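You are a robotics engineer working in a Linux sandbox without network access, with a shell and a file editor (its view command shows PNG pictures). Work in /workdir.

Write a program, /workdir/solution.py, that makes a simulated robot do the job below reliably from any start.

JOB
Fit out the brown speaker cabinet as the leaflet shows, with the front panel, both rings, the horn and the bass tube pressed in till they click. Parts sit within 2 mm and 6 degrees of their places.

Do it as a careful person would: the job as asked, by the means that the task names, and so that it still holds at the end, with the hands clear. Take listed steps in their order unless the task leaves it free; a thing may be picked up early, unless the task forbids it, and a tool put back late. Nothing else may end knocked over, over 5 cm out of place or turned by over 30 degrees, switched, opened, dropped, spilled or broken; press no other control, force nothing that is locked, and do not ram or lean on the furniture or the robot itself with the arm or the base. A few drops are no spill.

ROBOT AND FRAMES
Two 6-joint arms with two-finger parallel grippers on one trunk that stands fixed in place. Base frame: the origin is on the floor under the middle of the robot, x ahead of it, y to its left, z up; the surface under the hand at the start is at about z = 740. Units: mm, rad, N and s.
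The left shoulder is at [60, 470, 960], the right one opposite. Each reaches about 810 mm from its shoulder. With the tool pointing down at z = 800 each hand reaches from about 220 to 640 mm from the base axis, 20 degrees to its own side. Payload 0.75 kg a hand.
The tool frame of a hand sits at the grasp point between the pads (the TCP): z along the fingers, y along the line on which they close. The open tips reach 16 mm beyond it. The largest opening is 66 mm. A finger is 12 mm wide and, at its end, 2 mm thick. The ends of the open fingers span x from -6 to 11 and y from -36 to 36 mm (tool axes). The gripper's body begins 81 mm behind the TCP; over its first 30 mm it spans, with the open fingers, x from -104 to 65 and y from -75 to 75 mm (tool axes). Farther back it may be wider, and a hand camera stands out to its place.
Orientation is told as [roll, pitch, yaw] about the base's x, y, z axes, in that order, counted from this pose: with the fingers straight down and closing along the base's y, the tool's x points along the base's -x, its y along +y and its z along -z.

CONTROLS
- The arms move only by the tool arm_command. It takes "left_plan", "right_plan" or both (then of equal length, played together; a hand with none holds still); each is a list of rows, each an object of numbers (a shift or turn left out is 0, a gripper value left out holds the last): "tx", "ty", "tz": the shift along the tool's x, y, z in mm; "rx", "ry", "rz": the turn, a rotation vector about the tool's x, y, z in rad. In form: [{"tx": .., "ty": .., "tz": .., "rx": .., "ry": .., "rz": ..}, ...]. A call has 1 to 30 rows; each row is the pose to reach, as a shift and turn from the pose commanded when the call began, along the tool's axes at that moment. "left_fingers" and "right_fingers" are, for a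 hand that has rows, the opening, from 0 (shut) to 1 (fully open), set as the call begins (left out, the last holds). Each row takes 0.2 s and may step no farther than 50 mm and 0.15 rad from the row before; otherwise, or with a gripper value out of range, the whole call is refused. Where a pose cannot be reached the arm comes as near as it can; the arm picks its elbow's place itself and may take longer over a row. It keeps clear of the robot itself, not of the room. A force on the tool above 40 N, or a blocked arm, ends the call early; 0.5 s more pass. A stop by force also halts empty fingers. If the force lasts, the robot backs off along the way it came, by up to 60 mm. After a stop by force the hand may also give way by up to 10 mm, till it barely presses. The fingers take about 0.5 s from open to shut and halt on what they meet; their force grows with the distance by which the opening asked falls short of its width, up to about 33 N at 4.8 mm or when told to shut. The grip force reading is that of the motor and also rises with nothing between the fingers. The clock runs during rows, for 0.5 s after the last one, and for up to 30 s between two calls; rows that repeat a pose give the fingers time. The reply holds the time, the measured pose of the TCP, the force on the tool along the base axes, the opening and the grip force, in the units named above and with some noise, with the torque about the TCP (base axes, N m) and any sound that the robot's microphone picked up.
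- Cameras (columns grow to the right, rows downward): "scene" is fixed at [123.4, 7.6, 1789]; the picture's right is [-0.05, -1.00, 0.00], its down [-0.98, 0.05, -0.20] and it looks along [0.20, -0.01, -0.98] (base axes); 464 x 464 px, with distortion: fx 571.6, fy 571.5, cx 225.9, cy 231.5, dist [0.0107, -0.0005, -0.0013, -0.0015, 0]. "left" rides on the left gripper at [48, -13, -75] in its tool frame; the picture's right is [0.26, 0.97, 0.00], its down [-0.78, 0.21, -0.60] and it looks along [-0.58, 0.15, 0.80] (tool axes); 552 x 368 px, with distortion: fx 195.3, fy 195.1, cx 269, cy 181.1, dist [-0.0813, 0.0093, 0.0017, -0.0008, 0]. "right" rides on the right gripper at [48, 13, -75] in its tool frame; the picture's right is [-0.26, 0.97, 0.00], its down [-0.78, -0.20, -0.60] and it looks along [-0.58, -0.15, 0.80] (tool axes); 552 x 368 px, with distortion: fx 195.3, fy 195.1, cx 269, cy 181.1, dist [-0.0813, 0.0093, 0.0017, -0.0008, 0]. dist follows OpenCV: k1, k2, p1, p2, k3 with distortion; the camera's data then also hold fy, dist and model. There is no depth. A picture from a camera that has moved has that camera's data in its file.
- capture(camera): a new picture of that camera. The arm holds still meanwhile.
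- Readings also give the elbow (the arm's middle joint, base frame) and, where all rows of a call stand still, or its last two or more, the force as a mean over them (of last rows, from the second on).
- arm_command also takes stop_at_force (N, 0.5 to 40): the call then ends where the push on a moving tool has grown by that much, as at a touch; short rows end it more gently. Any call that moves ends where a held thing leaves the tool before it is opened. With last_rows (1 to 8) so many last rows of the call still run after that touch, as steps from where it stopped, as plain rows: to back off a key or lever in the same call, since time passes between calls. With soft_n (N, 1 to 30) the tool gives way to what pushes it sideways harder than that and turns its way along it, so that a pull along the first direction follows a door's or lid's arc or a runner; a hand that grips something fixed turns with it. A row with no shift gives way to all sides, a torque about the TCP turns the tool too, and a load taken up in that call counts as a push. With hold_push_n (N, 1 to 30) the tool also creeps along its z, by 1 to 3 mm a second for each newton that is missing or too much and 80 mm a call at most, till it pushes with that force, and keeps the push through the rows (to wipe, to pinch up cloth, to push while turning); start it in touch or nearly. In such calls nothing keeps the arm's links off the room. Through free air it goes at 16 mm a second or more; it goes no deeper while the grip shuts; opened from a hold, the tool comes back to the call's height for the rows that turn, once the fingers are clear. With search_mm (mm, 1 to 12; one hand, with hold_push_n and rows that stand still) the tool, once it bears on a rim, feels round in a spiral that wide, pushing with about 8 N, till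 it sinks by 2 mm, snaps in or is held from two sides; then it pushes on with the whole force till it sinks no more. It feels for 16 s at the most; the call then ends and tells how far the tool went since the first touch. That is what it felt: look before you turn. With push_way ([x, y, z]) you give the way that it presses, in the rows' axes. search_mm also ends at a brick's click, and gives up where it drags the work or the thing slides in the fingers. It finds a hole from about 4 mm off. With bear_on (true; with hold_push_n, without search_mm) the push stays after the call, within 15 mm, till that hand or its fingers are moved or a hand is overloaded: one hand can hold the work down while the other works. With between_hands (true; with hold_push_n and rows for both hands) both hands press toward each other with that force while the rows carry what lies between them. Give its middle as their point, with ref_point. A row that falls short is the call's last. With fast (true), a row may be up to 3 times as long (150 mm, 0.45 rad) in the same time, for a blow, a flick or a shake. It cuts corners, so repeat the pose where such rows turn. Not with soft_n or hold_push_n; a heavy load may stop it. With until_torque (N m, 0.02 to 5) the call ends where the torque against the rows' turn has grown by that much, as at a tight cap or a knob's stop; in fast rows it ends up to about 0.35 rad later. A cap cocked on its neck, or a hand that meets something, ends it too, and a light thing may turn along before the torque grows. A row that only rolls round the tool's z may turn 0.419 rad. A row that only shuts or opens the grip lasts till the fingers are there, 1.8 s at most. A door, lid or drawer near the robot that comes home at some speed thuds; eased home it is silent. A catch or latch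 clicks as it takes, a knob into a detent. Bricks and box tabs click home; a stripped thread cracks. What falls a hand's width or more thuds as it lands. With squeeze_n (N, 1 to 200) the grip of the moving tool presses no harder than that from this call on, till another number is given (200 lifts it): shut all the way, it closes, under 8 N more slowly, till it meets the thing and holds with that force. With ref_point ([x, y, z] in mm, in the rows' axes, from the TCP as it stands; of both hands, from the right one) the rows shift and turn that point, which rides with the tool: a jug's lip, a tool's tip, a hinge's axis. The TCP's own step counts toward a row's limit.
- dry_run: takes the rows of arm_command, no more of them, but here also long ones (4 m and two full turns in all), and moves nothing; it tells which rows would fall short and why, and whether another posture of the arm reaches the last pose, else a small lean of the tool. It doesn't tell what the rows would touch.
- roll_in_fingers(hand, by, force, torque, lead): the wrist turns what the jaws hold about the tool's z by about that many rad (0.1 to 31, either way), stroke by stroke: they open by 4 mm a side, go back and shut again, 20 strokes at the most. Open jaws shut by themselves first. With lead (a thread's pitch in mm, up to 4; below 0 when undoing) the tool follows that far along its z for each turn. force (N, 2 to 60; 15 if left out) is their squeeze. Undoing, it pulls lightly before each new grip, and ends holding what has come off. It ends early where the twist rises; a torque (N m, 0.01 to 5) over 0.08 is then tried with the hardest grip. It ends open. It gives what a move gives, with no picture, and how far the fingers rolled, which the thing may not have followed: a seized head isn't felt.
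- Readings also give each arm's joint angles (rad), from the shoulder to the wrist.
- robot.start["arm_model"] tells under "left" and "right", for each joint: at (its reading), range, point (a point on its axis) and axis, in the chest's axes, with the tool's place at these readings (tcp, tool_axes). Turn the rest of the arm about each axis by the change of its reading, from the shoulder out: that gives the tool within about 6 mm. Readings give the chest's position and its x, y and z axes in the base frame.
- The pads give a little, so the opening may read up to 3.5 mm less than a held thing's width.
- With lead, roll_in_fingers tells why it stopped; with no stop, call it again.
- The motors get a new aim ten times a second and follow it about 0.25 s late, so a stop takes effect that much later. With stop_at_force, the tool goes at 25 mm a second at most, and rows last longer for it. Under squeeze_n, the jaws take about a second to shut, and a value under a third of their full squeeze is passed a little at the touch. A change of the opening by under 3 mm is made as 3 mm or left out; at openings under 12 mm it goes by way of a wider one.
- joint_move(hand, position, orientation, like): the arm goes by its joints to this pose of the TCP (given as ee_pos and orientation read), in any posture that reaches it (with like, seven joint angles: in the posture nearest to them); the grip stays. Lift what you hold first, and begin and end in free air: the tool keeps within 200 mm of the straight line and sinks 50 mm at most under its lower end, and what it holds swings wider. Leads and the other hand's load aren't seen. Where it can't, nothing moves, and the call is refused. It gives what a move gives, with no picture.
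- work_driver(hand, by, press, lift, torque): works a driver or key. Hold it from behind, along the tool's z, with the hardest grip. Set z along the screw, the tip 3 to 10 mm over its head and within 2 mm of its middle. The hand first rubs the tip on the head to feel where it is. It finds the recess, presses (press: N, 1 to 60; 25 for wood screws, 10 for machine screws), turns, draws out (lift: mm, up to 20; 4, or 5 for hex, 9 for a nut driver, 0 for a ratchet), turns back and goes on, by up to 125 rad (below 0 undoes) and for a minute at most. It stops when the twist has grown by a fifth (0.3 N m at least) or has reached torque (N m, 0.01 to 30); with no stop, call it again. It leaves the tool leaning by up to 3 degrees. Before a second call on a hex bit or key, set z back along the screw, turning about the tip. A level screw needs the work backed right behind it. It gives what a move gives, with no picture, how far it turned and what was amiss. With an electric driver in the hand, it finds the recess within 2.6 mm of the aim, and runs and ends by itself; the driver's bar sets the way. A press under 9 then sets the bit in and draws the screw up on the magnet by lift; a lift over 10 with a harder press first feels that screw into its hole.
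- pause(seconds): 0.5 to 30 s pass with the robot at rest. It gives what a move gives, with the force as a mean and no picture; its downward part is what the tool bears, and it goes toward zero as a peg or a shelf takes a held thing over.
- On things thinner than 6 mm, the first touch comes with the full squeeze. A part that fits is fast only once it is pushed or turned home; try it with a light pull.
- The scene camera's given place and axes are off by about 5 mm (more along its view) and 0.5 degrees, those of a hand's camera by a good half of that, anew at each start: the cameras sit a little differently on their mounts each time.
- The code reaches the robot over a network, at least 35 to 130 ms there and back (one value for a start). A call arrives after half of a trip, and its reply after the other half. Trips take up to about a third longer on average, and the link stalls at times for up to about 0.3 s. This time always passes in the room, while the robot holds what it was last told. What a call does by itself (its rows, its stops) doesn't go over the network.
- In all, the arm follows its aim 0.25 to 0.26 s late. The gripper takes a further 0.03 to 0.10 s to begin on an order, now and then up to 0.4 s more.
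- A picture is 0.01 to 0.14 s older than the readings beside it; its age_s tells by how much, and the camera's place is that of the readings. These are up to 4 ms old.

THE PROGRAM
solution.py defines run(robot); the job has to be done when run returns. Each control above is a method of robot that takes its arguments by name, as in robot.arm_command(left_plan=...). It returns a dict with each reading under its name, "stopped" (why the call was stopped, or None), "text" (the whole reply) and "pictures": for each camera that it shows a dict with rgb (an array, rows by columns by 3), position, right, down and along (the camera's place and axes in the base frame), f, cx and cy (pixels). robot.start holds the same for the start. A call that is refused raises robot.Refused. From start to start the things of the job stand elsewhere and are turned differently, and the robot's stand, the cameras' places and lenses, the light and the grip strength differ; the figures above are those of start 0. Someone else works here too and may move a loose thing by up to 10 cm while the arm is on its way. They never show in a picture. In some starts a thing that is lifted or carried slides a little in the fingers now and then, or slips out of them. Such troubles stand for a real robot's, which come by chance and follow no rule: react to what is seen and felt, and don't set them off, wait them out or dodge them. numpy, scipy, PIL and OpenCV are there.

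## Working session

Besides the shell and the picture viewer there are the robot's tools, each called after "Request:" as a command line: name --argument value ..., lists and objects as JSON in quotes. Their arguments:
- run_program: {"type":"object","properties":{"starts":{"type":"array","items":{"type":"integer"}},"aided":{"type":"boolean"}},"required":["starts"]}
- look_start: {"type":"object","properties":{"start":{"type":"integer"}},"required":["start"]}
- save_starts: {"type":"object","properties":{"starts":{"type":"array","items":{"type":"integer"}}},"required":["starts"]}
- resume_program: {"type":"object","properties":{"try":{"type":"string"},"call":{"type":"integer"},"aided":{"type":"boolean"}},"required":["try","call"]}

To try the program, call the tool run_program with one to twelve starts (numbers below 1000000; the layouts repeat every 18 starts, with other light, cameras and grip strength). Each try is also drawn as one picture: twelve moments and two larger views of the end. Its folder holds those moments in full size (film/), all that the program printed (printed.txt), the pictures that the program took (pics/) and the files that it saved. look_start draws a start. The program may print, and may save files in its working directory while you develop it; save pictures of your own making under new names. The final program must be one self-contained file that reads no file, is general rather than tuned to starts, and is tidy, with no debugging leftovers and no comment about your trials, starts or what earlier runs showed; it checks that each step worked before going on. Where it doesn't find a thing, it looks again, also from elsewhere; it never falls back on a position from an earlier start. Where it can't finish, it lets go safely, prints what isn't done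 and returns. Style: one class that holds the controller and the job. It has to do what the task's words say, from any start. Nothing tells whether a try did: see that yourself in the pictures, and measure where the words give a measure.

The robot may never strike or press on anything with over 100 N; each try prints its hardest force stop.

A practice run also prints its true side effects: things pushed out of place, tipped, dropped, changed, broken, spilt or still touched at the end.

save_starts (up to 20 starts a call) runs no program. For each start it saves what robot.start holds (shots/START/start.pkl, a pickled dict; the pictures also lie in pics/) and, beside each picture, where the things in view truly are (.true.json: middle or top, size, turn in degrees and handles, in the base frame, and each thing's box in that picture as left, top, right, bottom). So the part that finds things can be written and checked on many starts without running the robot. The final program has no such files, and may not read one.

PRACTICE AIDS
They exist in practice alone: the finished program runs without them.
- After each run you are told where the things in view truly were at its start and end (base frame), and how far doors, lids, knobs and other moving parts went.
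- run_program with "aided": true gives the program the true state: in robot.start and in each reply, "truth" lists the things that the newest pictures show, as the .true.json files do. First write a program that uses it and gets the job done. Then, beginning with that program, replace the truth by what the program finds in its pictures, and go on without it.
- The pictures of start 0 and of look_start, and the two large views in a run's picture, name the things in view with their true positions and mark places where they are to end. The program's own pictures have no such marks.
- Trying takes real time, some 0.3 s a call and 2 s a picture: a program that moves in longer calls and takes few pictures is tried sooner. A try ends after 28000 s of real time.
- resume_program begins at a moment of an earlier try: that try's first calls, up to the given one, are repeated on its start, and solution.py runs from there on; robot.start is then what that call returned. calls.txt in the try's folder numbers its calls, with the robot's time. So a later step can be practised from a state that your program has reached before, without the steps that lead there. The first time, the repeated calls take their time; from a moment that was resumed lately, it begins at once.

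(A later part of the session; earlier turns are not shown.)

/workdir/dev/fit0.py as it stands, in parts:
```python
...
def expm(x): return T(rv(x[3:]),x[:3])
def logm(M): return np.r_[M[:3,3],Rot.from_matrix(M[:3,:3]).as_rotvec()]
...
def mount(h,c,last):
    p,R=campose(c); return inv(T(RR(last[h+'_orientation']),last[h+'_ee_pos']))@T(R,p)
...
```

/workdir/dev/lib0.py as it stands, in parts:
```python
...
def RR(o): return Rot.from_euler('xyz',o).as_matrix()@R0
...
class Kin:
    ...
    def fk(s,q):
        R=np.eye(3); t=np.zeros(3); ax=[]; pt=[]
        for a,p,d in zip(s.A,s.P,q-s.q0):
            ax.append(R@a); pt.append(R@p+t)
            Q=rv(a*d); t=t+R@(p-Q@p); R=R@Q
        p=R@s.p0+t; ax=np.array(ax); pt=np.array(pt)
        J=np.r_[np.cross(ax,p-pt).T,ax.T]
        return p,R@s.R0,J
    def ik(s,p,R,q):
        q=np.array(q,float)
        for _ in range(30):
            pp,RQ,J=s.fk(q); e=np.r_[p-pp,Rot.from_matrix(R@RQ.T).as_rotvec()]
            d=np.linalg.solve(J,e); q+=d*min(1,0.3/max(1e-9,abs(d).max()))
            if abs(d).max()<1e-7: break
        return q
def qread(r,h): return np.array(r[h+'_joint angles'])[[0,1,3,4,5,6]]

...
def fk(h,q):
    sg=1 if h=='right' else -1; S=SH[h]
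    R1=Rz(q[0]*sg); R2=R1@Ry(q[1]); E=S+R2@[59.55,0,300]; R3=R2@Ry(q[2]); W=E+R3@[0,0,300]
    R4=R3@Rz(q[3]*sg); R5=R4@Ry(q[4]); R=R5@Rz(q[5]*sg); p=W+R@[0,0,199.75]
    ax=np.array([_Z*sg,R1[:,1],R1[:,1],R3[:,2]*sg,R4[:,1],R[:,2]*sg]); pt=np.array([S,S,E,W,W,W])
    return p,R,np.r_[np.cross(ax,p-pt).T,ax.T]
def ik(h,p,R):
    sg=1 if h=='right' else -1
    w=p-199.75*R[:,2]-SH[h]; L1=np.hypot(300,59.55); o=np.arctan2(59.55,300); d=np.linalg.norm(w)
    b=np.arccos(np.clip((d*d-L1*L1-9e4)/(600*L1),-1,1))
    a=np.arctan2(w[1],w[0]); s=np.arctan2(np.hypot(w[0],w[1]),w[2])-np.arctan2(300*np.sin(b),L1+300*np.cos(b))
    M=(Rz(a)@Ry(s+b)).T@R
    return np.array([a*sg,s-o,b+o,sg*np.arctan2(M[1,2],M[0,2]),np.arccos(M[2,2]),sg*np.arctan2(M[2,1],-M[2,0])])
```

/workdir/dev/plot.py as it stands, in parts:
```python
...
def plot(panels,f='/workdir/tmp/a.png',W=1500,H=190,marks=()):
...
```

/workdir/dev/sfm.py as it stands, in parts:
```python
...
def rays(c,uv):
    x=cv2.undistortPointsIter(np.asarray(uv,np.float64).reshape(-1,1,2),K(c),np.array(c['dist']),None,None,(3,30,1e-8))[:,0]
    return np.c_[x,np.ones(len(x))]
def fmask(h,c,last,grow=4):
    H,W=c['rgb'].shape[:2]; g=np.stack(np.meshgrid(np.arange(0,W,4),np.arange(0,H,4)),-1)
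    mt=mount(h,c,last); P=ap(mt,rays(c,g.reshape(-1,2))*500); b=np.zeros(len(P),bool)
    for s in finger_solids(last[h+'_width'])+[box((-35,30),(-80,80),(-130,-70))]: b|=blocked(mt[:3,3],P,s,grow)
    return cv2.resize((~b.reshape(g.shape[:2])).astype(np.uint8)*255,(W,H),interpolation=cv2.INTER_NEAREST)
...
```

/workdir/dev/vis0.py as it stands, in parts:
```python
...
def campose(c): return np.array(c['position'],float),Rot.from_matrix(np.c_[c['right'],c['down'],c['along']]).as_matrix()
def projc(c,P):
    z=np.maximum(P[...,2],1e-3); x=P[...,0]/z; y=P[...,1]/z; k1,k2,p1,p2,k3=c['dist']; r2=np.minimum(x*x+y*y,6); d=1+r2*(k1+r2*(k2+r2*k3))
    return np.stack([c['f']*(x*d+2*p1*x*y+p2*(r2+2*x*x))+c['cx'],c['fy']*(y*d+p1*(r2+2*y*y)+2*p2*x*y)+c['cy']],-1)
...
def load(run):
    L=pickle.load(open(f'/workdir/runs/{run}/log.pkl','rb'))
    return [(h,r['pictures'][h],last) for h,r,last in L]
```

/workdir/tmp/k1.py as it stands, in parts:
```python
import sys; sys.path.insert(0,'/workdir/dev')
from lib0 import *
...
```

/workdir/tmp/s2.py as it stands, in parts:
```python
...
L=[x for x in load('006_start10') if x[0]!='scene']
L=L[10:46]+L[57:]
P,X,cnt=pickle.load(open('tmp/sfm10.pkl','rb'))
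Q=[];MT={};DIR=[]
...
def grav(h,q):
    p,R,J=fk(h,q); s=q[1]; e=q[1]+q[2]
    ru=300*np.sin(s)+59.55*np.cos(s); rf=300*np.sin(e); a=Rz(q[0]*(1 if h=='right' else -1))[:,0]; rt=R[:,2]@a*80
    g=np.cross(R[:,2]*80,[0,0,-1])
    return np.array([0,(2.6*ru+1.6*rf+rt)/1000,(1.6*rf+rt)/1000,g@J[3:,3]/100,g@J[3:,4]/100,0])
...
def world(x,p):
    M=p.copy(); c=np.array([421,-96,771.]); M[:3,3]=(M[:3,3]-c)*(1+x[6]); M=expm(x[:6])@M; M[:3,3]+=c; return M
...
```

View /workdir/tmp/a.png

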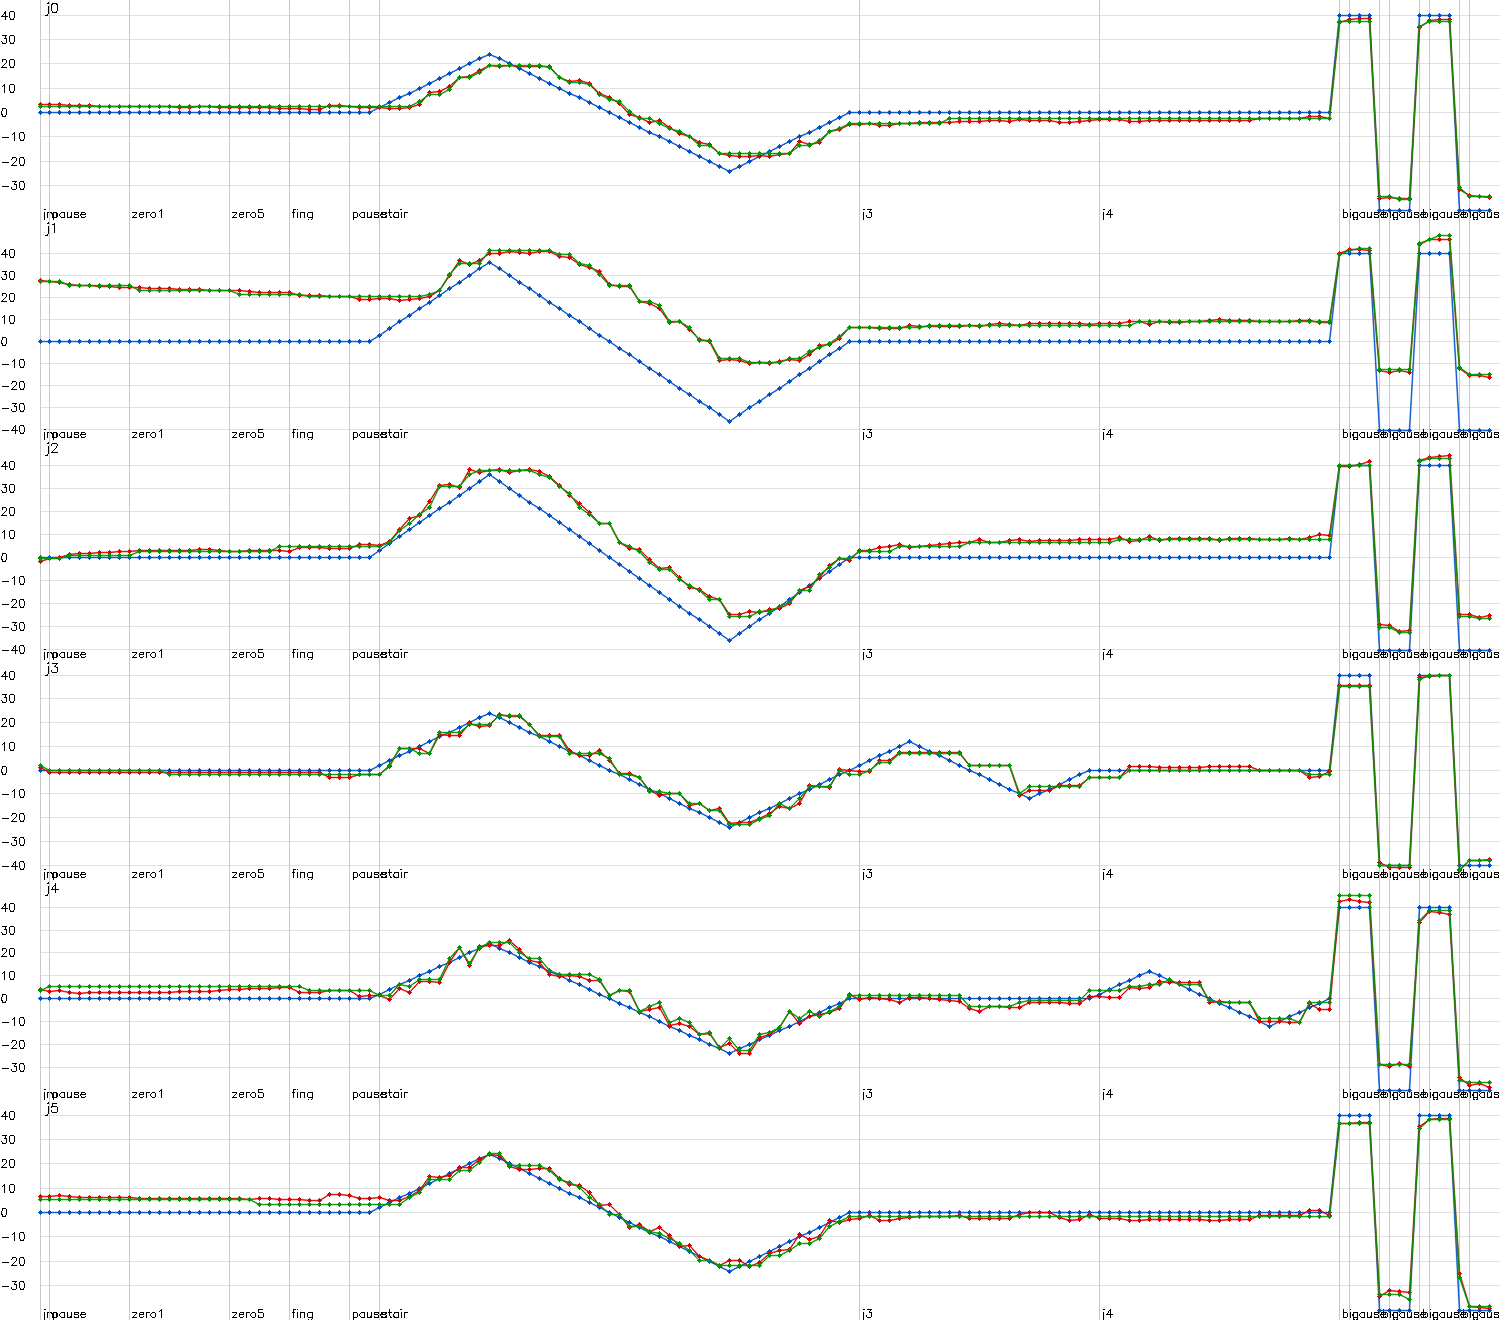

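```bash
cd /workdir; cat > tmp/s3.py <<'E'
exec(open('tmp/s2.py').read().split("for use in")[0])
Q1=Q
Q2=[]
for h,c,last in L:
    p,R=campose(c); M=T(R,p)@inv(MT[h]); Q2.append(ik(h,M[:3,3],M[:3,:3]))
Q3=[qread(l[2],l[0]) for l in L]
for name,Q in(('ee',Q1),('cam',Q2),('joint',Q3),('mean',(np.array(Q1)+Q2+Q3)/3)):
    use=(1,0,0)
    r=least_squares(res,np.zeros(67),args=(use,),loss='soft_l1',f_scale=2); e=r.fun[:6*len(L)].reshape(-1,6)*.5
    print(name,'rms',e[:36].std(0),e[36:].std(0))
    # joint-space residual
    d=[]
    for i in range(len(L)):
        if cnt[i]<60: continue
        h=L[i][0];k=7+(h=='left')*30; y=r.x[k:k+30]; M=world(r.x,P[i])@inv(expm(y[6:12])@MT[h]); d.append(ik(h,M[:3,3],M[:3,:3])-Q[i]-y[:6]-y[12:18]*grav(h,Q[i]))
    print('   joint res mrad',1.48*np.median(np.abs(d),0)*1e3)
print((np.array(Q1)-Q2).std(0)*1e3,(np.array(Q3)-Q2).std(0)*1e3,(np.array(Q3)-Q1).std(0)*1e3)
for h in MT: print(h,MT[h])
E
python3 tmp/s3.py
```

```text
[0.001 0.002 0.003 0.003 0.003 0.003]
[0.244 0.295 0.253 0.001 0.001 0.001]
[0.338 0.205 0.194 0.001 0.001 0.001]
ee rms [0.359 0.54  0.207 0.399 0.312 0.272] [0.39  0.578 0.214 0.36  0.276 0.166]
   joint res mrad [1.004 1.504 4.136 2.932 3.399 3.019]
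cam rms [0.359 0.543 0.267 0.382 0.304 0.259] [0.362 0.552 0.194 0.321 0.217 0.171]
   joint res mrad [1.147 1.326 3.288 2.918 3.464 3.262]
joint rms [0.375 0.599 0.274 0.383 0.333 0.288] [0.329 0.648 0.261 0.361 0.264 0.271]
   joint res mrad [1.312 1.897 3.925 2.685 3.944 3.414]
mean rms [0.351 0.548 0.223 0.379 0.308 0.262] [0.331 0.568 0.196 0.334 0.243 0.178]
   joint res mrad [1.127 1.411 3.838 2.928 3.623 3.332]
[0.639 1.22  2.384 0.89  1.585 1.213] [0.819 1.086 1.911 1.013 1.132 1.172] [0.584 0.876 1.114 1.244 1.245 1.392]
right [[ -0.256  -0.776  -0.577  48.5  ]
 [  0.967  -0.205  -0.153  12.677]
 [  0.     -0.597   0.802 -74.551]
 [  0.      0.      0.      1.   ]]
left [[  0.256  -0.776  -0.577  47.55 ]
 [  0.967   0.205   0.153 -12.792]
 [ -0.001  -0.597   0.802 -74.888]
 [  0.      0.      0.      1.   ]]
```

```bash
cd /workdir; cat > solution.py <<'E'
import sys; sys.path.insert(0,'/workdir/dev')
from lib0 import *
def run(robot):
    h='right'; D=[]
    R=RR([0,0,0.5]); p=np.array([430,-230,850.])
    r=robot.joint_move(hand=h,position=list(p),orientation=[0,0,0.5])
    cmd=[p,R]; q0=ik(h,p,R)
    def rec(tag,r):
        q=ik(h,np.array(r[h+'_ee_pos']),RR(r[h+'_orientation'])); D.append((tag,ik(h,*cmd),q,r,robot.capture(camera=h)['pictures'][h])); return q
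    def go(tag,qs,**kw):
        rows=[]
        for q in qs:
            pp,RQ,_=fk(h,q); rows.append(dict(zip(('tx','ty','tz','rx','ry','rz'),map(float,np.r_[cmd[1].T@(pp-cmd[0]),Rot.from_matrix(cmd[1].T@RQ).as_rotvec()]))))
        r=robot.arm_command(**{h+'_plan':rows},**kw); cmd[:]=pp,RQ; return rec(tag,r)
    rec('jm',r)
    for i in range(3): go('zero1',[q0])
    for j in(3,4):
        for k in list(range(1,7))+list(range(5,-7,-1))+list(range(-5,1)):
            go(f'j{j}',[q0+k*.002*np.eye(6)[j]])
    for k in list(range(1,13))+list(range(11,-13,-1))+list(range(-11,1)):
        go('stair',[q0+k*np.array([.002,.003,-.003,.002,.002,.002])])
    for i in range(6):
        go('big',[q0+(-1)**i*.03*np.array([1,1,-1,1,1,1])*t for t in(-.7,-.3,.3,.7,1)])
        for k in range(2): rec('pause',robot.pause(seconds=0.5))
    pickle.dump((q0,D),open('d.pkl','wb'))
E
cat > tmp/j1.py <<'E'
import sys; sys.path.insert(0,'/workdir/dev')
from pfit import *
from plot import plot
import glob
q0,D=pickle.load(open(sorted(glob.glob('runs/*/d.pkl'))[-1],'rb')); h='right'
L=[(h,d[4],d[3]) for d in D]
g=lambda c:cv2.cvtColor(c['rgb'],cv2.COLOR_RGB2GRAY)
c0=L[0][1]; pts=cv2.goodFeaturesToTrack(g(c0),500,.005,6,mask=fmask(*L[0],grow=10))
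P0=[T(campose(c)[1],campose(c)[0]) for _,c,_ in L]; O=[];OK=[]
for _,c,_ in L:
    p,st,er=cv2.calcOpticalFlowPyrLK(g(c0),g(c),pts,None,winSize=(11,11),maxLevel=3); b,st2,_=cv2.calcOpticalFlowPyrLK(g(c),g(c0),p,None,winSize=(11,11),maxLevel=3)
    O.append(p[:,0]);OK.append((st[:,0]>0)&(np.linalg.norm(b-pts,axis=2)[:,0]<.15))
O=np.array(O);OK=np.array(OK); k=OK.mean(0)>.9; O=O[:,k];OK=OK[:,k]; print(k.sum())
ry=rays(c0,O[0])@P0[0][:3,:3].T; w=np.clip(ry[:,2]/(760-P0[0][2,3]),1e-3,1); P=[p.copy() for p in P0]; n=len(L); m=len(w)
def f(x):
    X=P0[0][:3,3]+ry/x[6*n:,None]*200; out=[]
    for i in range(n): out.append(((projc(c0,ap(inv(P0[i]@expm(x[6*i:6*i+6]*[1,1,1,.005,.005,.005])),X))-O[i])*OK[i][:,None]).ravel()/.1)
    return np.r_[np.concatenate(out),x[:6]*100,x[6:6*n]/1.5]
S=sp.lil_matrix((2*m*n+6*n,6*n+m))
for i in range(n):
    S[2*m*i:2*m*(i+1),6*i:6*i+6]=1; S[2*m*i+np.arange(2*m),6*n+np.repeat(np.arange(m),2)]=1
S[2*m*n+np.arange(6*n),np.arange(6*n)]=1
r=least_squares(f,np.r_[np.zeros(6*n),w*200],jac_sparsity=S.tocsr(),loss='soft_l1',max_nfev=25,x_scale='jac'); print(np.median(np.abs(r.fun[:2*m*n]))*.1)
P=[P0[i]@expm(r.x[6*i:6*i+6]*[1,1,1,.005,.005,.005]) for i in range(n)]
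MT=mount(*L[0]); MT=MT@expm(np.mean([logm(inv(MT)@mount(*l)) for l in L],0))
qq=lambda M:ik(h,(M@inv(MT))[:3,3],(M@inv(MT))[:3,:3])
C=np.array([d[1]-q0 for d in D])*1e3;Q=np.array([d[2]-q0 for d in D])*1e3; V=np.array([qq(p)-q0 for p in P])*1e3; Cm=np.array([qq(p)-q0 for p in P0])*1e3
V-=(V-Q).mean(0)
plot([(f'j{j}',[C[:,j],Q[:,j],V[:,j]]) for j in range(6)],marks=[(i,d[0]) for i,d in enumerate(D) if i==0 or d[0]!=D[i-1][0]],H=220)
print((Q-V).std(0),(Cm-V).std(0)); pickle.dump((P,P0,MT),open('tmp/j1.pkl','wb'))
E
```

```text
(no output)
```

Request:
run_program --starts '[1]'

```text
start 1: the program ran to its end; ended at 120 s after 236 calls; force stops 0; side effects: none; picture: runs/009_start1/film.png
truly, at the start (base frame, mm): brown speaker cabinet middle [404.0, -158.0, 771.0], turned -94.0 degrees; green crossover board middle [326.0, 110.0, 751.0], turned -36.0 degrees; foam block middle [403.0, 51.0, 758.0], turned -66.0 degrees; cabinet brace middle [461.0, 40.0, 768.0], turned -90.0 degrees; cabinet brace middle [509.0, 40.0, 768.0], turned -90.0 degrees; woofer middle [320.0, -409.0, 756.0], turned 57.0 degrees; woofer middle [414.0, -375.0, 756.0], turned 90.0 degrees; tweeter middle [582.0, -308.0, 752.0], turned -97.0 degrees; grey front panel middle [390.0, -273.0, 748.0], turned -87.0 degrees; silver trim ring middle [329.0, -50.0, 745.0], turned -95.0 degrees; silver trim ring middle [414.0, -40.0, 745.0], turned -84.0 degrees; red tweeter horn middle [497.0, -71.0, 747.0], turned -87.0 degrees; black bass tube middle [488.0, 127.0, 754.0], turned 176.0 degrees; speaker leaflet middle [604.0, -49.0, 887.0], turned -90.0 degrees; orange scrap tray middle [445.0, -500.0, 751.0], turned -90.0 degrees; brace stand middle [485.0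, 40.0, 748.0], turned -90.0 degrees
truly, at the end (base frame, mm): brown speaker cabinet middle [404.0, -158.0, 771.0], turned -94.0 degrees; green crossover board middle [326.0, 110.0, 751.0], turned -36.0 degrees; foam block middle [403.0, 51.0, 758.0], turned -66.0 degrees; cabinet brace middle [461.0, 40.0, 768.0], turned -90.0 degrees; cabinet brace middle [509.0, 40.0, 768.0], turned -90.0 degrees; woofer middle [320.0, -409.0, 756.0], turned 57.0 degrees; woofer middle [414.0, -375.0, 756.0], turned 90.0 degrees; grey front panel middle [390.0, -273.0, 748.0], turned -87.0 degrees; silver trim ring middle [329.0, -50.0, 745.0], turned -95.0 degrees; silver trim ring middle [414.0, -40.0, 745.0], turned -84.0 degrees; red tweeter horn middle [497.0, -71.0, 747.0], turned -87.0 degrees; black bass tube middle [488.0, 127.0, 754.0], turned 176.0 degrees; speaker leaflet middle [604.0, -49.0, 887.0], turned -90.0 degrees; orange scrap tray middle [445.0, -500.0, 751.0], turned -90.0 degrees; brace stand middle [485.0, 40.0, 748.0], turned -90.0 degrees; black heat sink middle [375.0, 245.0, 758.0], turned -82.0 degrees
```

```bash
cd /workdir; time python3 tmp/j1.py
```

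```text
10
0.11890074240596249
[0.662 1.09  1.929 1.2   1.528 2.533] [0.574 0.849 1.576 0.784 0.832 2.293]
real	0m1.744s
user	0m2.043s
sys	0m0.181s
```

View /workdir/tmp/a.png

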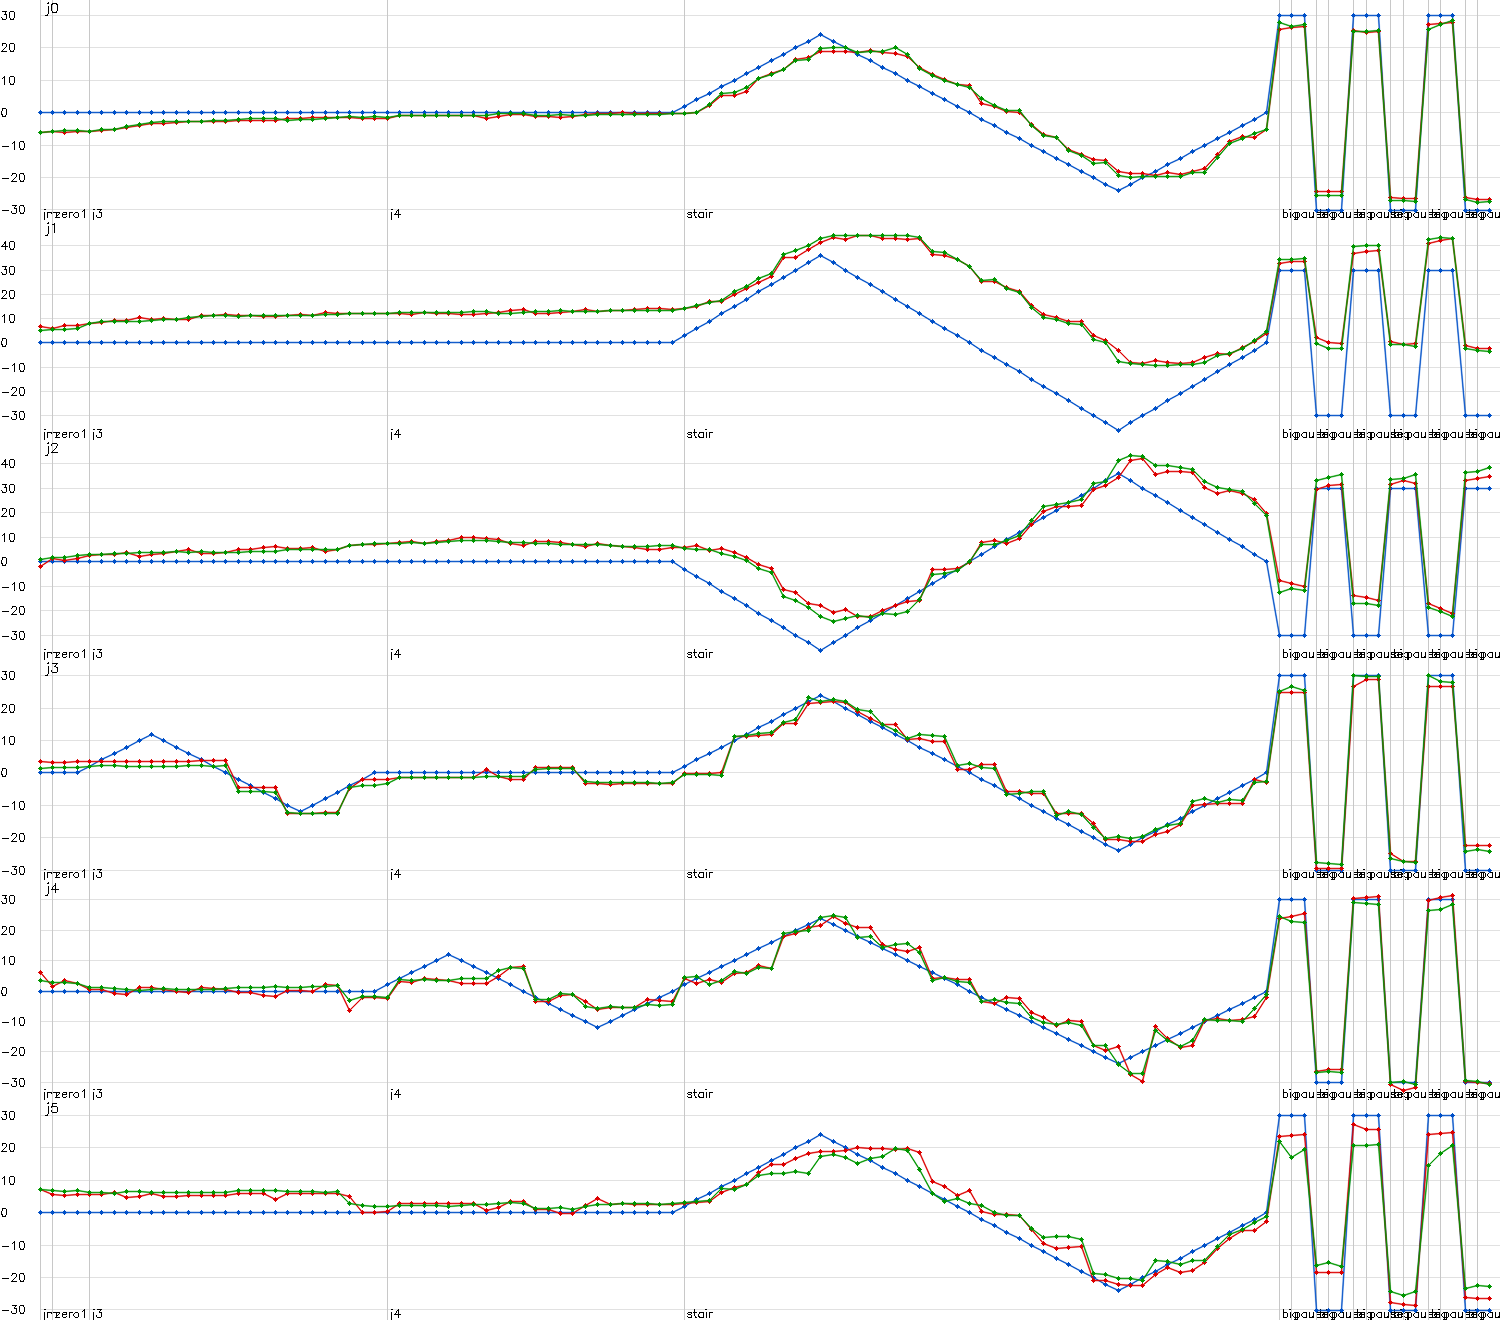

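```bash
cd /workdir; python3 - <<'E'
import sys; sys.path.insert(0,'/workdir/dev')
from lib0 import *
for run in('008','009'):
  q0,D=pickle.load(open(f'runs/{run}_start1/d.pkl','rb')); h='right'
  for d in D:
    if d[0] in('j4',) or (run=='009' and d[0]=='j3'):
        r=d[3]; p,R,J=fk(h,d[1])
        print(d[0],((d[1]-q0)*1e3)[3:5].round(0),((d[2]-q0)*1e3).round(1),(np.array(r['right_ee_pos'])-p).round(1),r['right_ft_force'],(J[3:,3:].T@r['right_ft_torque']).round(2),r['clock'])
E
```

```text
j4 [-0.  2.] [-3.   8.1  7.8 -3.1  1.  -2.5] [-1.9 -2.8 -5.1] [-0.6, 0.0, 1.6] [-0.06 -0.04 -0.01] 98.5
j4 [-0.  4.] [-3.   8.3  7.9 -3.1  0.7 -2.5] [-1.6 -2.6 -5.2] [-0.9, -1.0, 0.5] [-0.03 -0.04 -0.02] 99.3
j4 [-0.  6.] [-2.9  8.2  8.5 -3.1  0.3 -2.4] [-1.3 -2.5 -5.3] [1.0, -0.3, 0.1] [ 0.    0.03 -0.  ] 100.1
j4 [-0.  8.] [-3.7  9.3  6.9  1.3  4.9 -3.3] [-1.6 -2.1 -5.3] [0.6, 0.3, 0.5] [-0.01 -0.04  0.  ] 100.9
j4 [-0. 10.] [-3.6  9.2  7.4  1.3  4.4 -3.2] [-1.3 -1.9 -5.4] [0.0, -0.5, 0.1] [-0.02 -0.04 -0.01] 101.8
j4 [-0. 12.] [-3.3  8.   9.2  1.3  4.9 -3. ] [-1.6 -1.9 -5.4] [0.1, 0.3, 0.6] [ 0.   -0.02  0.  ] 102.6
j4 [-0. 10.] [-3.3  9.1  7.6  1.2  7.4 -2.9] [-1.9 -2.1 -5.4] [0.8, 0.2, -0.3] [ 0.02 -0.02  0.05] 103.4
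j4 [-0.  8.] [-3.4  8.9  8.3  1.2  6.9 -3. ] [-2.4 -2.4 -5.5] [0.3, 0.3, 0.4] [0.01 0.05 0.05] 104.2
j4 [-0.  6.] [-3.4  8.9  8.3  1.2  6.9 -3. ] [-2.7 -2.6 -5.5] [-1.0, -0.1, 1.2] [-0.06  0.02 -0.01] 105.0
j4 [-0.  4.] [-3.2  9.   8.1  1.2  6.9 -2.8] [-3.1 -2.6 -5.5] [-1.6, -0.7, 0.3] [-0.01 -0.02  0.01] 105.8
j4 [-0.  2.] [-3.2  9.   8.1  1.2  6.9 -2.8] [-3.4 -2.8 -5.5] [-1.6, 0.4, 0.3] [0.01 0.02 0.04] 106.6
j4 [-0. -0.] [-3.5  9.5  8.1  1.6 -1.5 -3.2] [-2.3 -2.3 -5.7] [1.5, 0.3, 0.5] [ 0.01  0.06 -0.  ] 107.4
j4 [ 0. -2.] [-3.3  9.9  7.5  1.6 -1.3 -3.1] [-2.6 -2.4 -5.7] [0.7, -0.6, -0.1] [0.04 0.03 0.  ] 108.2
j4 [ 0. -4.] [-3.2  9.8  8.   1.6 -1.7 -3. ] [-3.  -2.6 -5.8] [0.2, 0.2, -0.2] [0.01 0.02 0.  ] 109.1
j4 [ 0. -6.] [-3.2  9.8  8.   1.6 -1.7 -3. ] [-3.4 -2.7 -5.8] [-1.1, -1.5, 0.1] [ 0.   -0.01 -0.04] 109.9
j4 [ 0. -8.] [-3.2  9.8  8.   1.6 -1.7 -3. ] [-3.7 -2.9 -5.8] [-2.3, -1.0, 0.5] [-0.   -0.03 -0.02] 110.7
j4 [  0. -10.] [ -2.6   9.2   8.   -0.3 -10.2  -1.4] [-2.5 -2.4 -5.6] [-0.5, 0.0, 0.7] [ 0.01  0.05 -0.02] 111.5
j4 [  0. -12.] [ -2.6   9.2   8.   -0.3 -10.2  -1.4] [-2.8 -2.6 -5.6] [1.2, 0.6, 0.4] [0.06 0.04 0.05] 112.3
j4 [  0. -10.] [ -2.6   9.2   8.   -0.3 -10.2  -1.4] [-2.5 -2.4 -5.6] [-0.2, 0.0, 0.7] [ 0.04  0.03 -0.01] 113.1
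j4 [ 0. -8.] [ -2.6   9.4   8.1  -0.3 -10.5  -1.4] [-2.1 -2.2 -5.7] [0.6, 0.2, 0.7] [ 0.01  0.08 -0.03] 113.9
j4 [ 0. -6.] [ -2.5   9.8   7.6  -0.3 -10.4  -1.3] [-1.7 -1.9 -5.7] [0.7, 0.3, 0.6] [ 0.01  0.04 -0.02] 114.7
j4 [ 0. -4.] [-1.6  9.4  8.5 -2.9 -2.1  0.8] [-3.  -2.8 -5.8] [-1.1, -1.0, -0.3] [ 0.03  0.   -0.01] 115.5
j4 [ 0. -2.] [-1.5  8.8  9.8 -2.9 -4.7  0.9] [-2.6 -2.5 -5.9] [0.7, -0.1, 1.1] [-0.02  0.06 -0.  ] 116.4
j4 [-0. -0.] [-2.6  8.9  9.7 -0.6 -4.6 -1.3] [-2.2 -2.3 -5.9] [0.0, 0.0, 0.6] [-0.04  0.01 -0.01] 117.2
j3 [ 2. -0.] [-5.9  7.8  2.6  3.4  0.4  5.4] [-0.3 -3.  -4.1] [0.0, -0.5, 0.7] [0.01 0.08 0.03] 5.0
j3 [ 4. -0.] [-5.7  8.6  2.9  3.5  0.4  5.5] [-0.3 -3.3 -4.5] [-0.4, -0.6, 1.3] [-0.05  0.01  0.  ] 6.0
j3 [ 6. -0.] [-5.1  9.3  3.1  3.5 -0.7  6. ] [-0.2 -3.4 -4.9] [0.1, -0.4, 1.6] [-0.03  0.03  0.02] 6.9
j3 [ 8. -0.] [-4.7  9.2  3.8  3.5 -1.1  4.5] [-0.3 -3.6 -5. ] [0.0, 1.0, 1.8] [ 0.05 -0.    0.06] 7.8
j3 [10. -0.] [-4.1 10.3  2.2  3.7  1.3  5. ] [-0.3 -3.6 -5.1] [0.2, -0.6, 1.4] [-0.01 -0.04 -0.02] 8.8
j3 [12. -0.] [-3.4  9.7  2.8  3.7  1.2  5.7] [-0.4 -3.7 -5. ] [0.1, 0.2, 0.5] [-0.05  0.02 -0.06] 9.7
j3 [10. -0.] [-3.3  9.8  3.4  3.7  0.5  4.8] [-0.7 -3.4 -5.2] [0.0, -0.6, 1.0] [-0.01 -0.   -0.  ] 10.6
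j3 [ 8. -0.] [-3.   9.6  4.3  3.7 -0.1  5.1] [-1.1 -3.2 -5.3] [-0.1, 0.8, 1.1] [-0.    0.03 -0.04] 11.6
j3 [ 6. -0.] [-2.9  9.5  4.8  3.7 -0.5  5.2] [-1.3 -2.9 -5.4] [-0.9, -0.8, 0.2] [0.01 0.03 0.01] 12.5
j3 [ 4. -0.] [-2.7 11.2  3.4  3.9  1.1  5.3] [-1.6 -2.5 -5.8] [-1.8, -1.3, 1.0] [-0.01  0.    0.02] 13.4
j3 [ 2. -0.] [-2.7 11.4  3.5  3.9  0.9  5.3] [-1.8 -2.2 -5.9] [-1.2, 0.0, 0.5] [0.01 0.   0.05] 14.4
j3 [-0. -0.] [-2.7 11.6  3.6  3.9  0.6  5.3] [-2.  -1.9 -6. ] [-0.9, -0.2, 0.8] [-0.02 -0.04  0.03] 15.3
j3 [-2. -0.] [-2.5 11.1  4.8 -4.4 -0.6  5.8] [-1.6 -2.8 -6.1] [-0.7, -0.5, 0.5] [-0.01 -0.05 -0.02] 16.2
j3 [-4. -0.] [-2.5 11.1  4.8 -4.4 -0.6  5.8] [-1.8 -2.5 -6.1] [0.9, 0.7, 0.0] [-0.    0.03  0.02] 17.2
j3 [-6. -0.] [-2.5 11.1  5.7 -4.4 -1.4  5.8] [-2.1 -2.3 -6.3] [1.1, 1.1, 0.7] [0.05 0.02 0.01] 18.1
j3 [-8. -0.] [-2.4 11.   6.2 -4.5 -1.8  3.9] [-2.3 -2.1 -6.4] [-0.9, 0.0, 1.5] [0.06 0.   0.03] 19.0
j3 [-10.  -0.] [ -1.8  11.3   5.2 -12.6   0.3   5.7] [-2.  -2.8 -6.3] [-1.3, -1.5, 0.7] [ 0.01 -0.05  0.01] 19.9
j3 [-12.  -0.] [ -1.8  11.5   5.3 -12.6   0.    5.7] [-2.2 -2.5 -6.4] [-0.5, -1.0, 0.9] [ 0.03 -0.04  0.01] 20.9
j3 [-10.  -0.] [ -1.6  11.3   5.7 -12.6  -0.1   5.8] [-2.1 -2.8 -6.4] [-0.8, -1.2, 1.1] [ 0.02 -0.03  0.  ] 21.8
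j3 [-8. -0.] [ -1.6  12.3   4.3 -12.4   2.2   5.8] [-2.  -3.1 -6.5] [0.0, 0.8, 0.2] [-0.   -0.07 -0.01] 22.8
j3 [-6. -0.] [ -1.5  12.3   4.8 -12.4   1.8   5.9] [-2.  -3.3 -6.6] [0.1, -0.4, -0.1] [-0.02 -0.07 -0.02] 23.7
j3 [-4. -0.] [-1.5 12.   6.8 -4.7 -6.4  5. ] [-1.7 -2.  -7. ] [0.9, 0.4, 0.2] [-0.02 -0.01  0.01] 24.7
j3 [-2. -0.] [-1.9 12.1  7.1 -2.  -2.   0.1] [-2.5 -2.6 -7.1] [-1.0, 0.4, 0.4] [-0.03 -0.04  0.01] 25.6
j3 [-0. -0.] [-1.9 12.2  7.2 -2.  -2.2  0.1] [-2.3 -2.9 -7.2] [0.8, 0.7, 0.6] [-0.03 -0.04  0.01] 26.6
j4 [-0.  2.] [-1.8 12.   7.6 -2.  -2.4  0.2] [-2.1 -2.7 -7.2] [0.4, -0.2, 0.5] [ 0.   -0.04 -0.01] 27.5
j4 [-0.  4.] [-1.  12.   8.  -1.4  3.1  2.7] [-3.  -2.8 -7.3] [0.0, -0.2, -0.7] [-0.03 -0.08 -0.01] 28.4
j4 [-0.  6.] [-0.9 11.8  8.4 -1.4  3.   2.8] [-2.8 -2.5 -7.3] [0.9, -0.3, 0.7] [-0.06 -0.01  0.  ] 29.4
j4 [0. 8.] [-0.9 12.6  7.5 -1.3  4.1  2.8] [-2.5 -2.3 -7.4] [0.1, -0.7, -0.3] [-0.04 -0.04  0.01] 30.3
j4 [-0. 10.] [-1.  12.2  8.2 -1.3  3.8  2.7] [-2.2 -2.2 -7.4] [1.6, 0.1, -0.3] [-0.02  0.07 -0.04] 31.2
j4 [ 0. 12.] [-0.8 12.1  8.7 -1.3  3.4  2.8] [-2.  -2.  -7.5] [0.3, 0.7, -0.2] [-0.04  0.02 -0.04] 32.2
j4 [-0. 10.] [-0.8 11.7  9.9 -1.3  2.6  2.9] [-2.5 -2.3 -7.6] [0.8, 0.9, 0.1] [-0.02 -0.04  0.03] 33.1
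j4 [0. 8.] [-0.8 11.7  9.9 -1.3  2.6  2.9] [-2.9 -2.5 -7.6] [0.3, 0.5, -0.7] [-0.02 -0.04  0.  ] 34.1
j4 [-0.  6.] [-1.9 12.2  9.3  1.   2.5  0.5] [-3.  -2.7 -7.7] [-0.8, -0.2, -0.2] [-0.01 -0.01 -0.02] 35.0
j4 [-0.  4.] [-1.1 12.4  9.  -1.2  4.8  1.5] [-3.6 -3.2 -7.7] [-0.9, -1.2, 0.4] [ 0.01 -0.05 -0.02] 36.0
j4 [-0.  2.] [-0.6 13.2  7.3 -2.1  7.7  3.4] [-4.1 -3.4 -7.6] [-1.9, -2.4, -0.5] [ 0.02 -0.02 -0.  ] 36.9
j4 [-0. -0.] [-0.5 13.6  6.6 -2.1  8.   3.5] [-4.3 -3.5 -7.6] [-1.9, -0.6, 1.4] [-0.02  0.01 -0.02] 37.8
j4 [-0. -2.] [-1.2 12.3  8.3  1.5 -3.6  1. ] [-3.2 -2.4 -7.5] [-0.4, 0.0, 0.2] [-0.01  0.05  0.03] 38.8
j4 [-0. -4.] [-1.2 12.3  8.3  1.5 -3.6  1. ] [-3.6 -2.6 -7.5] [-0.2, -0.3, 0.2] [-0.01 -0.04  0.01] 39.7
j4 [-0. -6.] [-1.4 12.6  7.7  1.7 -1.4 -0.3] [-4.1 -3.1 -7.5] [-2.6, -1.7, 0.6] [-0.02 -0.04  0.01] 40.6
j4 [-0. -8.] [-1.3 13.   7.   1.7 -1.1 -0.2] [-4.3 -3.2 -7.5] [-1.6, -1.3, -0.4] [-0.03 -0.03  0.01] 41.5
j4 [  0. -10.] [-0.5 13.8  6.  -3.2 -3.6  2.1] [-3.8 -3.4 -7.6] [0.0, 0.4, -0.4] [-0.    0.03 -0.02] 42.5
j4 [ -0. -12.] [-0.4 13.1  7.3 -3.4 -6.1  4.4] [-4.  -3.5 -7.6] [-2.9, -2.4, -0.5] [ 0.   -0.01 -0.02] 43.4
j4 [  0. -10.] [-0.3 13.3  6.5 -3.4 -5.5  2.4] [-3.6 -3.2 -7.5] [-3.0, -1.6, 0.1] [ 0.02 -0.01 -0.02] 44.3
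j4 [-0. -8.] [-0.1 13.4  6.3 -3.4 -5.4  2.6] [-3.2 -2.9 -7.5] [-1.4, -0.6, 0.6] [ 0.   -0.01  0.  ] 45.2
j4 [-0. -6.] [-0.3 13.6  5.9 -3.4 -5.3  2.5] [-2.8 -2.7 -7.5] [-0.7, -0.4, 0.2] [0.06 0.03 0.02] 46.2
j4 [-0. -4.] [-0.3 14.1  5.  -3.2 -2.9  2.4] [-2.7 -2.5 -7.5] [0.4, 0.9, 0.7] [-0.   -0.01 -0.  ] 47.1
j4 [-0. -2.] [-0.3 14.3  5.1 -3.2 -3.2  2.4] [-2.3 -2.3 -7.6] [1.4, 0.6, -0.2] [ 0.02  0.   -0.03] 48.0
j4 [-0. -0.] [-0.3 13.9  5.8 -3.2 -3.5  2.3] [-2.1 -2.2 -7.6] [0.5, 0.0, 0.5] [-0.01  0.02 -0.01] 49.0
```

```bash
cd /workdir; cat > dev/mo.py <<'E'
from types import SimpleNamespace as Record
import numpy as np
from numpy.linalg import inv, norm
from scipy.spatial.transform import Rotation
X,Y,Z=np.eye(3)
HANDS=("left","right")
SHOULDER={"left":np.array([60.0,470,960]),"right":np.array([60.0,-470,960])}
MIRROR={"left":np.array([-1,1,1,-1,1,-1]),"right":np.ones(6)}
LINK,ELBOW_OFFSET,WRIST_TO_TCP=300.0,59.55,199.75
DOWN=np.diag([-1.0,1,-1])
def turn(v): return Rotation.from_rotvec(v).as_matrix()
def turn_z(a):
    c,s=np.cos(a),np.sin(a); return np.array([[c,-s,0],[s,c,0],[0,0,1.0]])
def turn_y(a):
    c,s=np.cos(a),np.sin(a); return np.array([[c,0,s],[0,1.0,0],[-s,0,c]])
def rotvec(R): return Rotation.from_matrix(R).as_rotvec()
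def frame(place=(0,0,0),axes=np.eye(3)):
    M=np.eye(4); M[:3,:3],M[:3,3]=axes,place; return M
def nudged(M,d): return frame(M[:3,3]+d[:3],turn(d[3:])@M[:3,:3])
def gap(A,B): return np.r_[B[:3,3]-A[:3,3],rotvec(B[:3,:3]@A[:3,:3].T)]
def raised(M,h): return frame(M[:3,3]+h*Z,M[:3,:3])
def forward(hand,q):
    a=q*MIRROR[hand]; S=SHOULDER[hand]
    R1=turn_z(a[0]); R2=R1@turn_y(a[1]); R3=R2@turn_y(a[2]); R4=R3@turn_z(a[3]); R=R4@turn_y(a[4])@turn_z(a[5])
    E=S+R2@[ELBOW_OFFSET,0,LINK]; W=E+LINK*R3[:,2]; p=W+WRIST_TO_TCP*R[:,2]
    return frame(p,R),np.array([S,S,E,W,W,W]),np.array([Z,R1[:,1],R1[:,1],R3[:,2],R4[:,1],R[:,2]])*MIRROR[hand][:,None]
def jacobian(hand,q):
    M,P,A=forward(hand,q); return np.r_[np.cross(A,M[:3,3]-P).T,A.T]
def inverse(hand,M):
    w=M[:3,3]-WRIST_TO_TCP*M[:3,2]-SHOULDER[hand]; U=np.hypot(LINK,ELBOW_OFFSET); o=np.arctan2(ELBOW_OFFSET,LINK)
    b=np.arccos(np.clip((w@w-U*U-LINK*LINK)/(2*U*LINK),-1,1)); a=np.arctan2(w[1],w[0])
    s=np.arctan2(np.hypot(w[0],w[1]),w[2])-np.arctan2(LINK*np.sin(b),U+LINK*np.cos(b))
    R=(turn_z(a)@turn_y(s+b)).T@M[:3,:3]
    return np.array([a,s-o,b+o,np.arctan2(R[1,2],R[0,2]),np.arccos(np.clip(R[2,2],-1,1)),np.arctan2(R[2,1],-R[2,0])])*MIRROR[hand]
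def tool_at(p,o): return frame(p,Rotation.from_euler('xyz',o).as_matrix()@DOWN)
PLAY=np.array([5,13,10,2,2,4])*1e-3
class Mover:
    def __init__(s,robot):
        s.robot=robot; s.arms={h:Record(sag=np.zeros(6),play=PLAY.copy(),doubt=np.tile(np.diag([.012,.003])**2,(6,1,1))) for h in HANDS}; s.log=[]
        s.read(robot.start)
    def read(s,r):
        s.last=r
        for h,a in s.arms.items():
            M=tool_at(r[h+'_ee_pos'],r[h+'_orientation']); q=np.array(r[h+'_joint angles'])[[0,1,3,4,5,6]]
            w=np.array([5,5,5,700,700,700]); J=jacobian(h,q)*w[:,None]
            a.q=q+np.linalg.solve(J.T@J+1e6*np.eye(6),J.T@(w*gap(forward(h,q)[0],M)))
            a.force=np.array(r[h+'_ft_force']); a.width=r[h+'_width']
    def tool(s,h): return forward(h,s.arms[h].q)[0]
    def sync(s,h):
        a=s.arms[h]; M=raised(s.tool(h),5)
        s.read(s.robot.joint_move(hand=h,position=M[:3,3].tolist(),orientation=Rotation.from_matrix(M[:3,:3]@DOWN).as_euler('xyz').tolist(),like=list(s.last[h+'_joint angles'])))
        a.command=M; a.aim=inverse(h,M); a.sag=a.aim-a.q
    def send(s,h,aims,**kw):
        a=s.arms[h]
        for i in range(0,len(aims),30):
            poses=[forward(h,q)[0] for q in aims[i:i+30]]; rows=[]
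            for M in poses:
                D=inv(a.command)@M; rows.append(dict(zip(('tx','ty','tz','rx','ry','rz'),np.r_[D[:3,3],rotvec(D[:3,:3])].tolist())))
            r=s.robot.arm_command(**{h+'_plan':rows},**kw); s.read(r)
            a.command=s.tool(h) if r['stopped'] else poses[-1]; a.aim=inverse(h,a.command)
            if r['stopped'] or 'reach' in r['text']: print(r['stopped'],r['text'][-300:]); return False
        return True
    def follow(s,h,path,still=np.zeros(6,bool),hold=2,learn=True):
        a=s.arms[h]; q0=a.q; steps=np.diff([q0]+list(path),axis=0)
        way=np.zeros(6); aims=[]
        for q,d in zip(path,steps):
            way=np.where(still,0,np.where(np.abs(d)>1e-5,np.sign(d),way)); aims.append(q+a.sag+a.play*way)
        first=q0+a.sag+.8*a.play*np.where(still,0,np.sign(steps[0]))
        ok=s.send(h,[first]+aims+[aims[-1]]*hold+[path[-1]+a.sag])
        s.log.append((h,q0,path[-1],way,aims[-1],a.q,a.sag.copy(),a.play.copy(),a.force))
        if ok and learn:
            for j in np.nonzero(way)[0]:
                P=a.doubt[j]+np.diag([(.02*norm((a.q-q0)[1:3]))**2+.0004**2,.0002**2]); H=np.array([1,way[j]])
                K=P@H/(H@P@H+(.0012 if j<3 else .006)**2); d=K*(path[-1][j]-a.q[j]); a.sag[j]+=d[0]; a.play[j]+=d[1]; a.doubt[j]=P-np.outer(K,H@P)
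        return ok
    def line(s,h,goal,pace=30,**kw):
        A=s.tool(h); d=gap(A,goal); n=int(np.ceil(1.5*max(norm(d[:3])/pace,norm(d[3:])/.11)))+1
        t=np.arange(1,n+1)/n; t=t*t*(3-2*t)
        return s.follow(h,[inverse(h,nudged(A,d*k)) for k in t],**kw)
    def trim(s,h,point,tol=.15,n=2,**kw):
        a=s.arms[h]; J=jacobian(h,a.q)[:3,:3]; d=np.r_[np.linalg.solve(J,point-s.tool(h)[:3,3]),0,0,0]
        still=np.r_[np.abs(d[:3])*norm(J,axis=0)<tol,[True]*3]; d[still]=0
        return s.follow(h,[a.q+d*(k+1)/n for k in range(n)],still,**kw)
E
cat > solution.py <<'E'
import sys,pickle; sys.path.insert(0,'/workdir/dev')
from mo import *
np.set_printoptions(precision=2,suppress=True,linewidth=200)
def run(robot):
    m=Mover(robot); h='right'; m.sync(h); rng=np.random.default_rng(0); out=[]
    m.line(h,raised(m.tool(h),20)); m.line(h,tool_at([330,-330,900],[0,0,0]))
    for i in range(14):
        while True:
            p=np.array([rng.uniform(280,440),rng.uniform(-330,60),870]); r=p-SHOULDER[h]; yaw=np.arctan2(r[1],r[0])
            G=frame(p,turn_z(yaw)@turn_y(-rng.uniform(0,.5))@turn_z(rng.uniform(-1,1))@DOWN)
            if inverse(h,G)[2]>.65: break
        m.line(h,G); e=[gap(G,m.tool(h))[:3]]
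        G=raised(G,-20); m.line(h,G,8); e.append(gap(G,m.tool(h))[:3])
        for k in range(4): m.trim(h,G[:3,3]); e.append(gap(G,m.tool(h))[:3])
        for k in range(4): G=raised(G,-3); m.trim(h,G[:3,3]); e.append(gap(G,m.tool(h))[:3])
        out.append(e)
    e=np.array(out); print('rms',np.sqrt((e**2).mean(0)),'\nmax',np.abs(e).max(0)); print(m.arms[h].play*1e3)
    P=[]
    m.send(h,[m.arms[h].aim],right_fingers=0)
    for yaw,tilt in((0,0),(.3,.5),(1.0,.4),(-.6,.45)):
        p=np.array([300,-340,900.]); G=frame(p,turn_z(yaw)@turn_y(-tilt)@turn_z(-yaw*.5)@DOWN); m.line(h,G); G=raised(G,-120); m.line(h,G); m.line(h,raised(G,-3))
        a=m.arms[h]; G=m.tool(h)
        for k in range(26):
            G=raised(G,-2); z=m.tool(h)[2,3]; way=np.sign(inverse(h,G)-inverse(h,raised(G,2)))
            m.send(h,[inverse(h,G)+a.sag+a.play*way]*2); P.append((tilt,a.aim-a.sag,a.q,a.force,m.last[h+'_ft_torque']))
            if a.force[2]>22 or norm(a.force)>30: break
        m.line(h,raised(G,40),10,learn=False); m.line(h,raised(G,140))
    pickle.dump((m.log,P),open('d.pkl','wb'))
E
```

```text
(no output)
```

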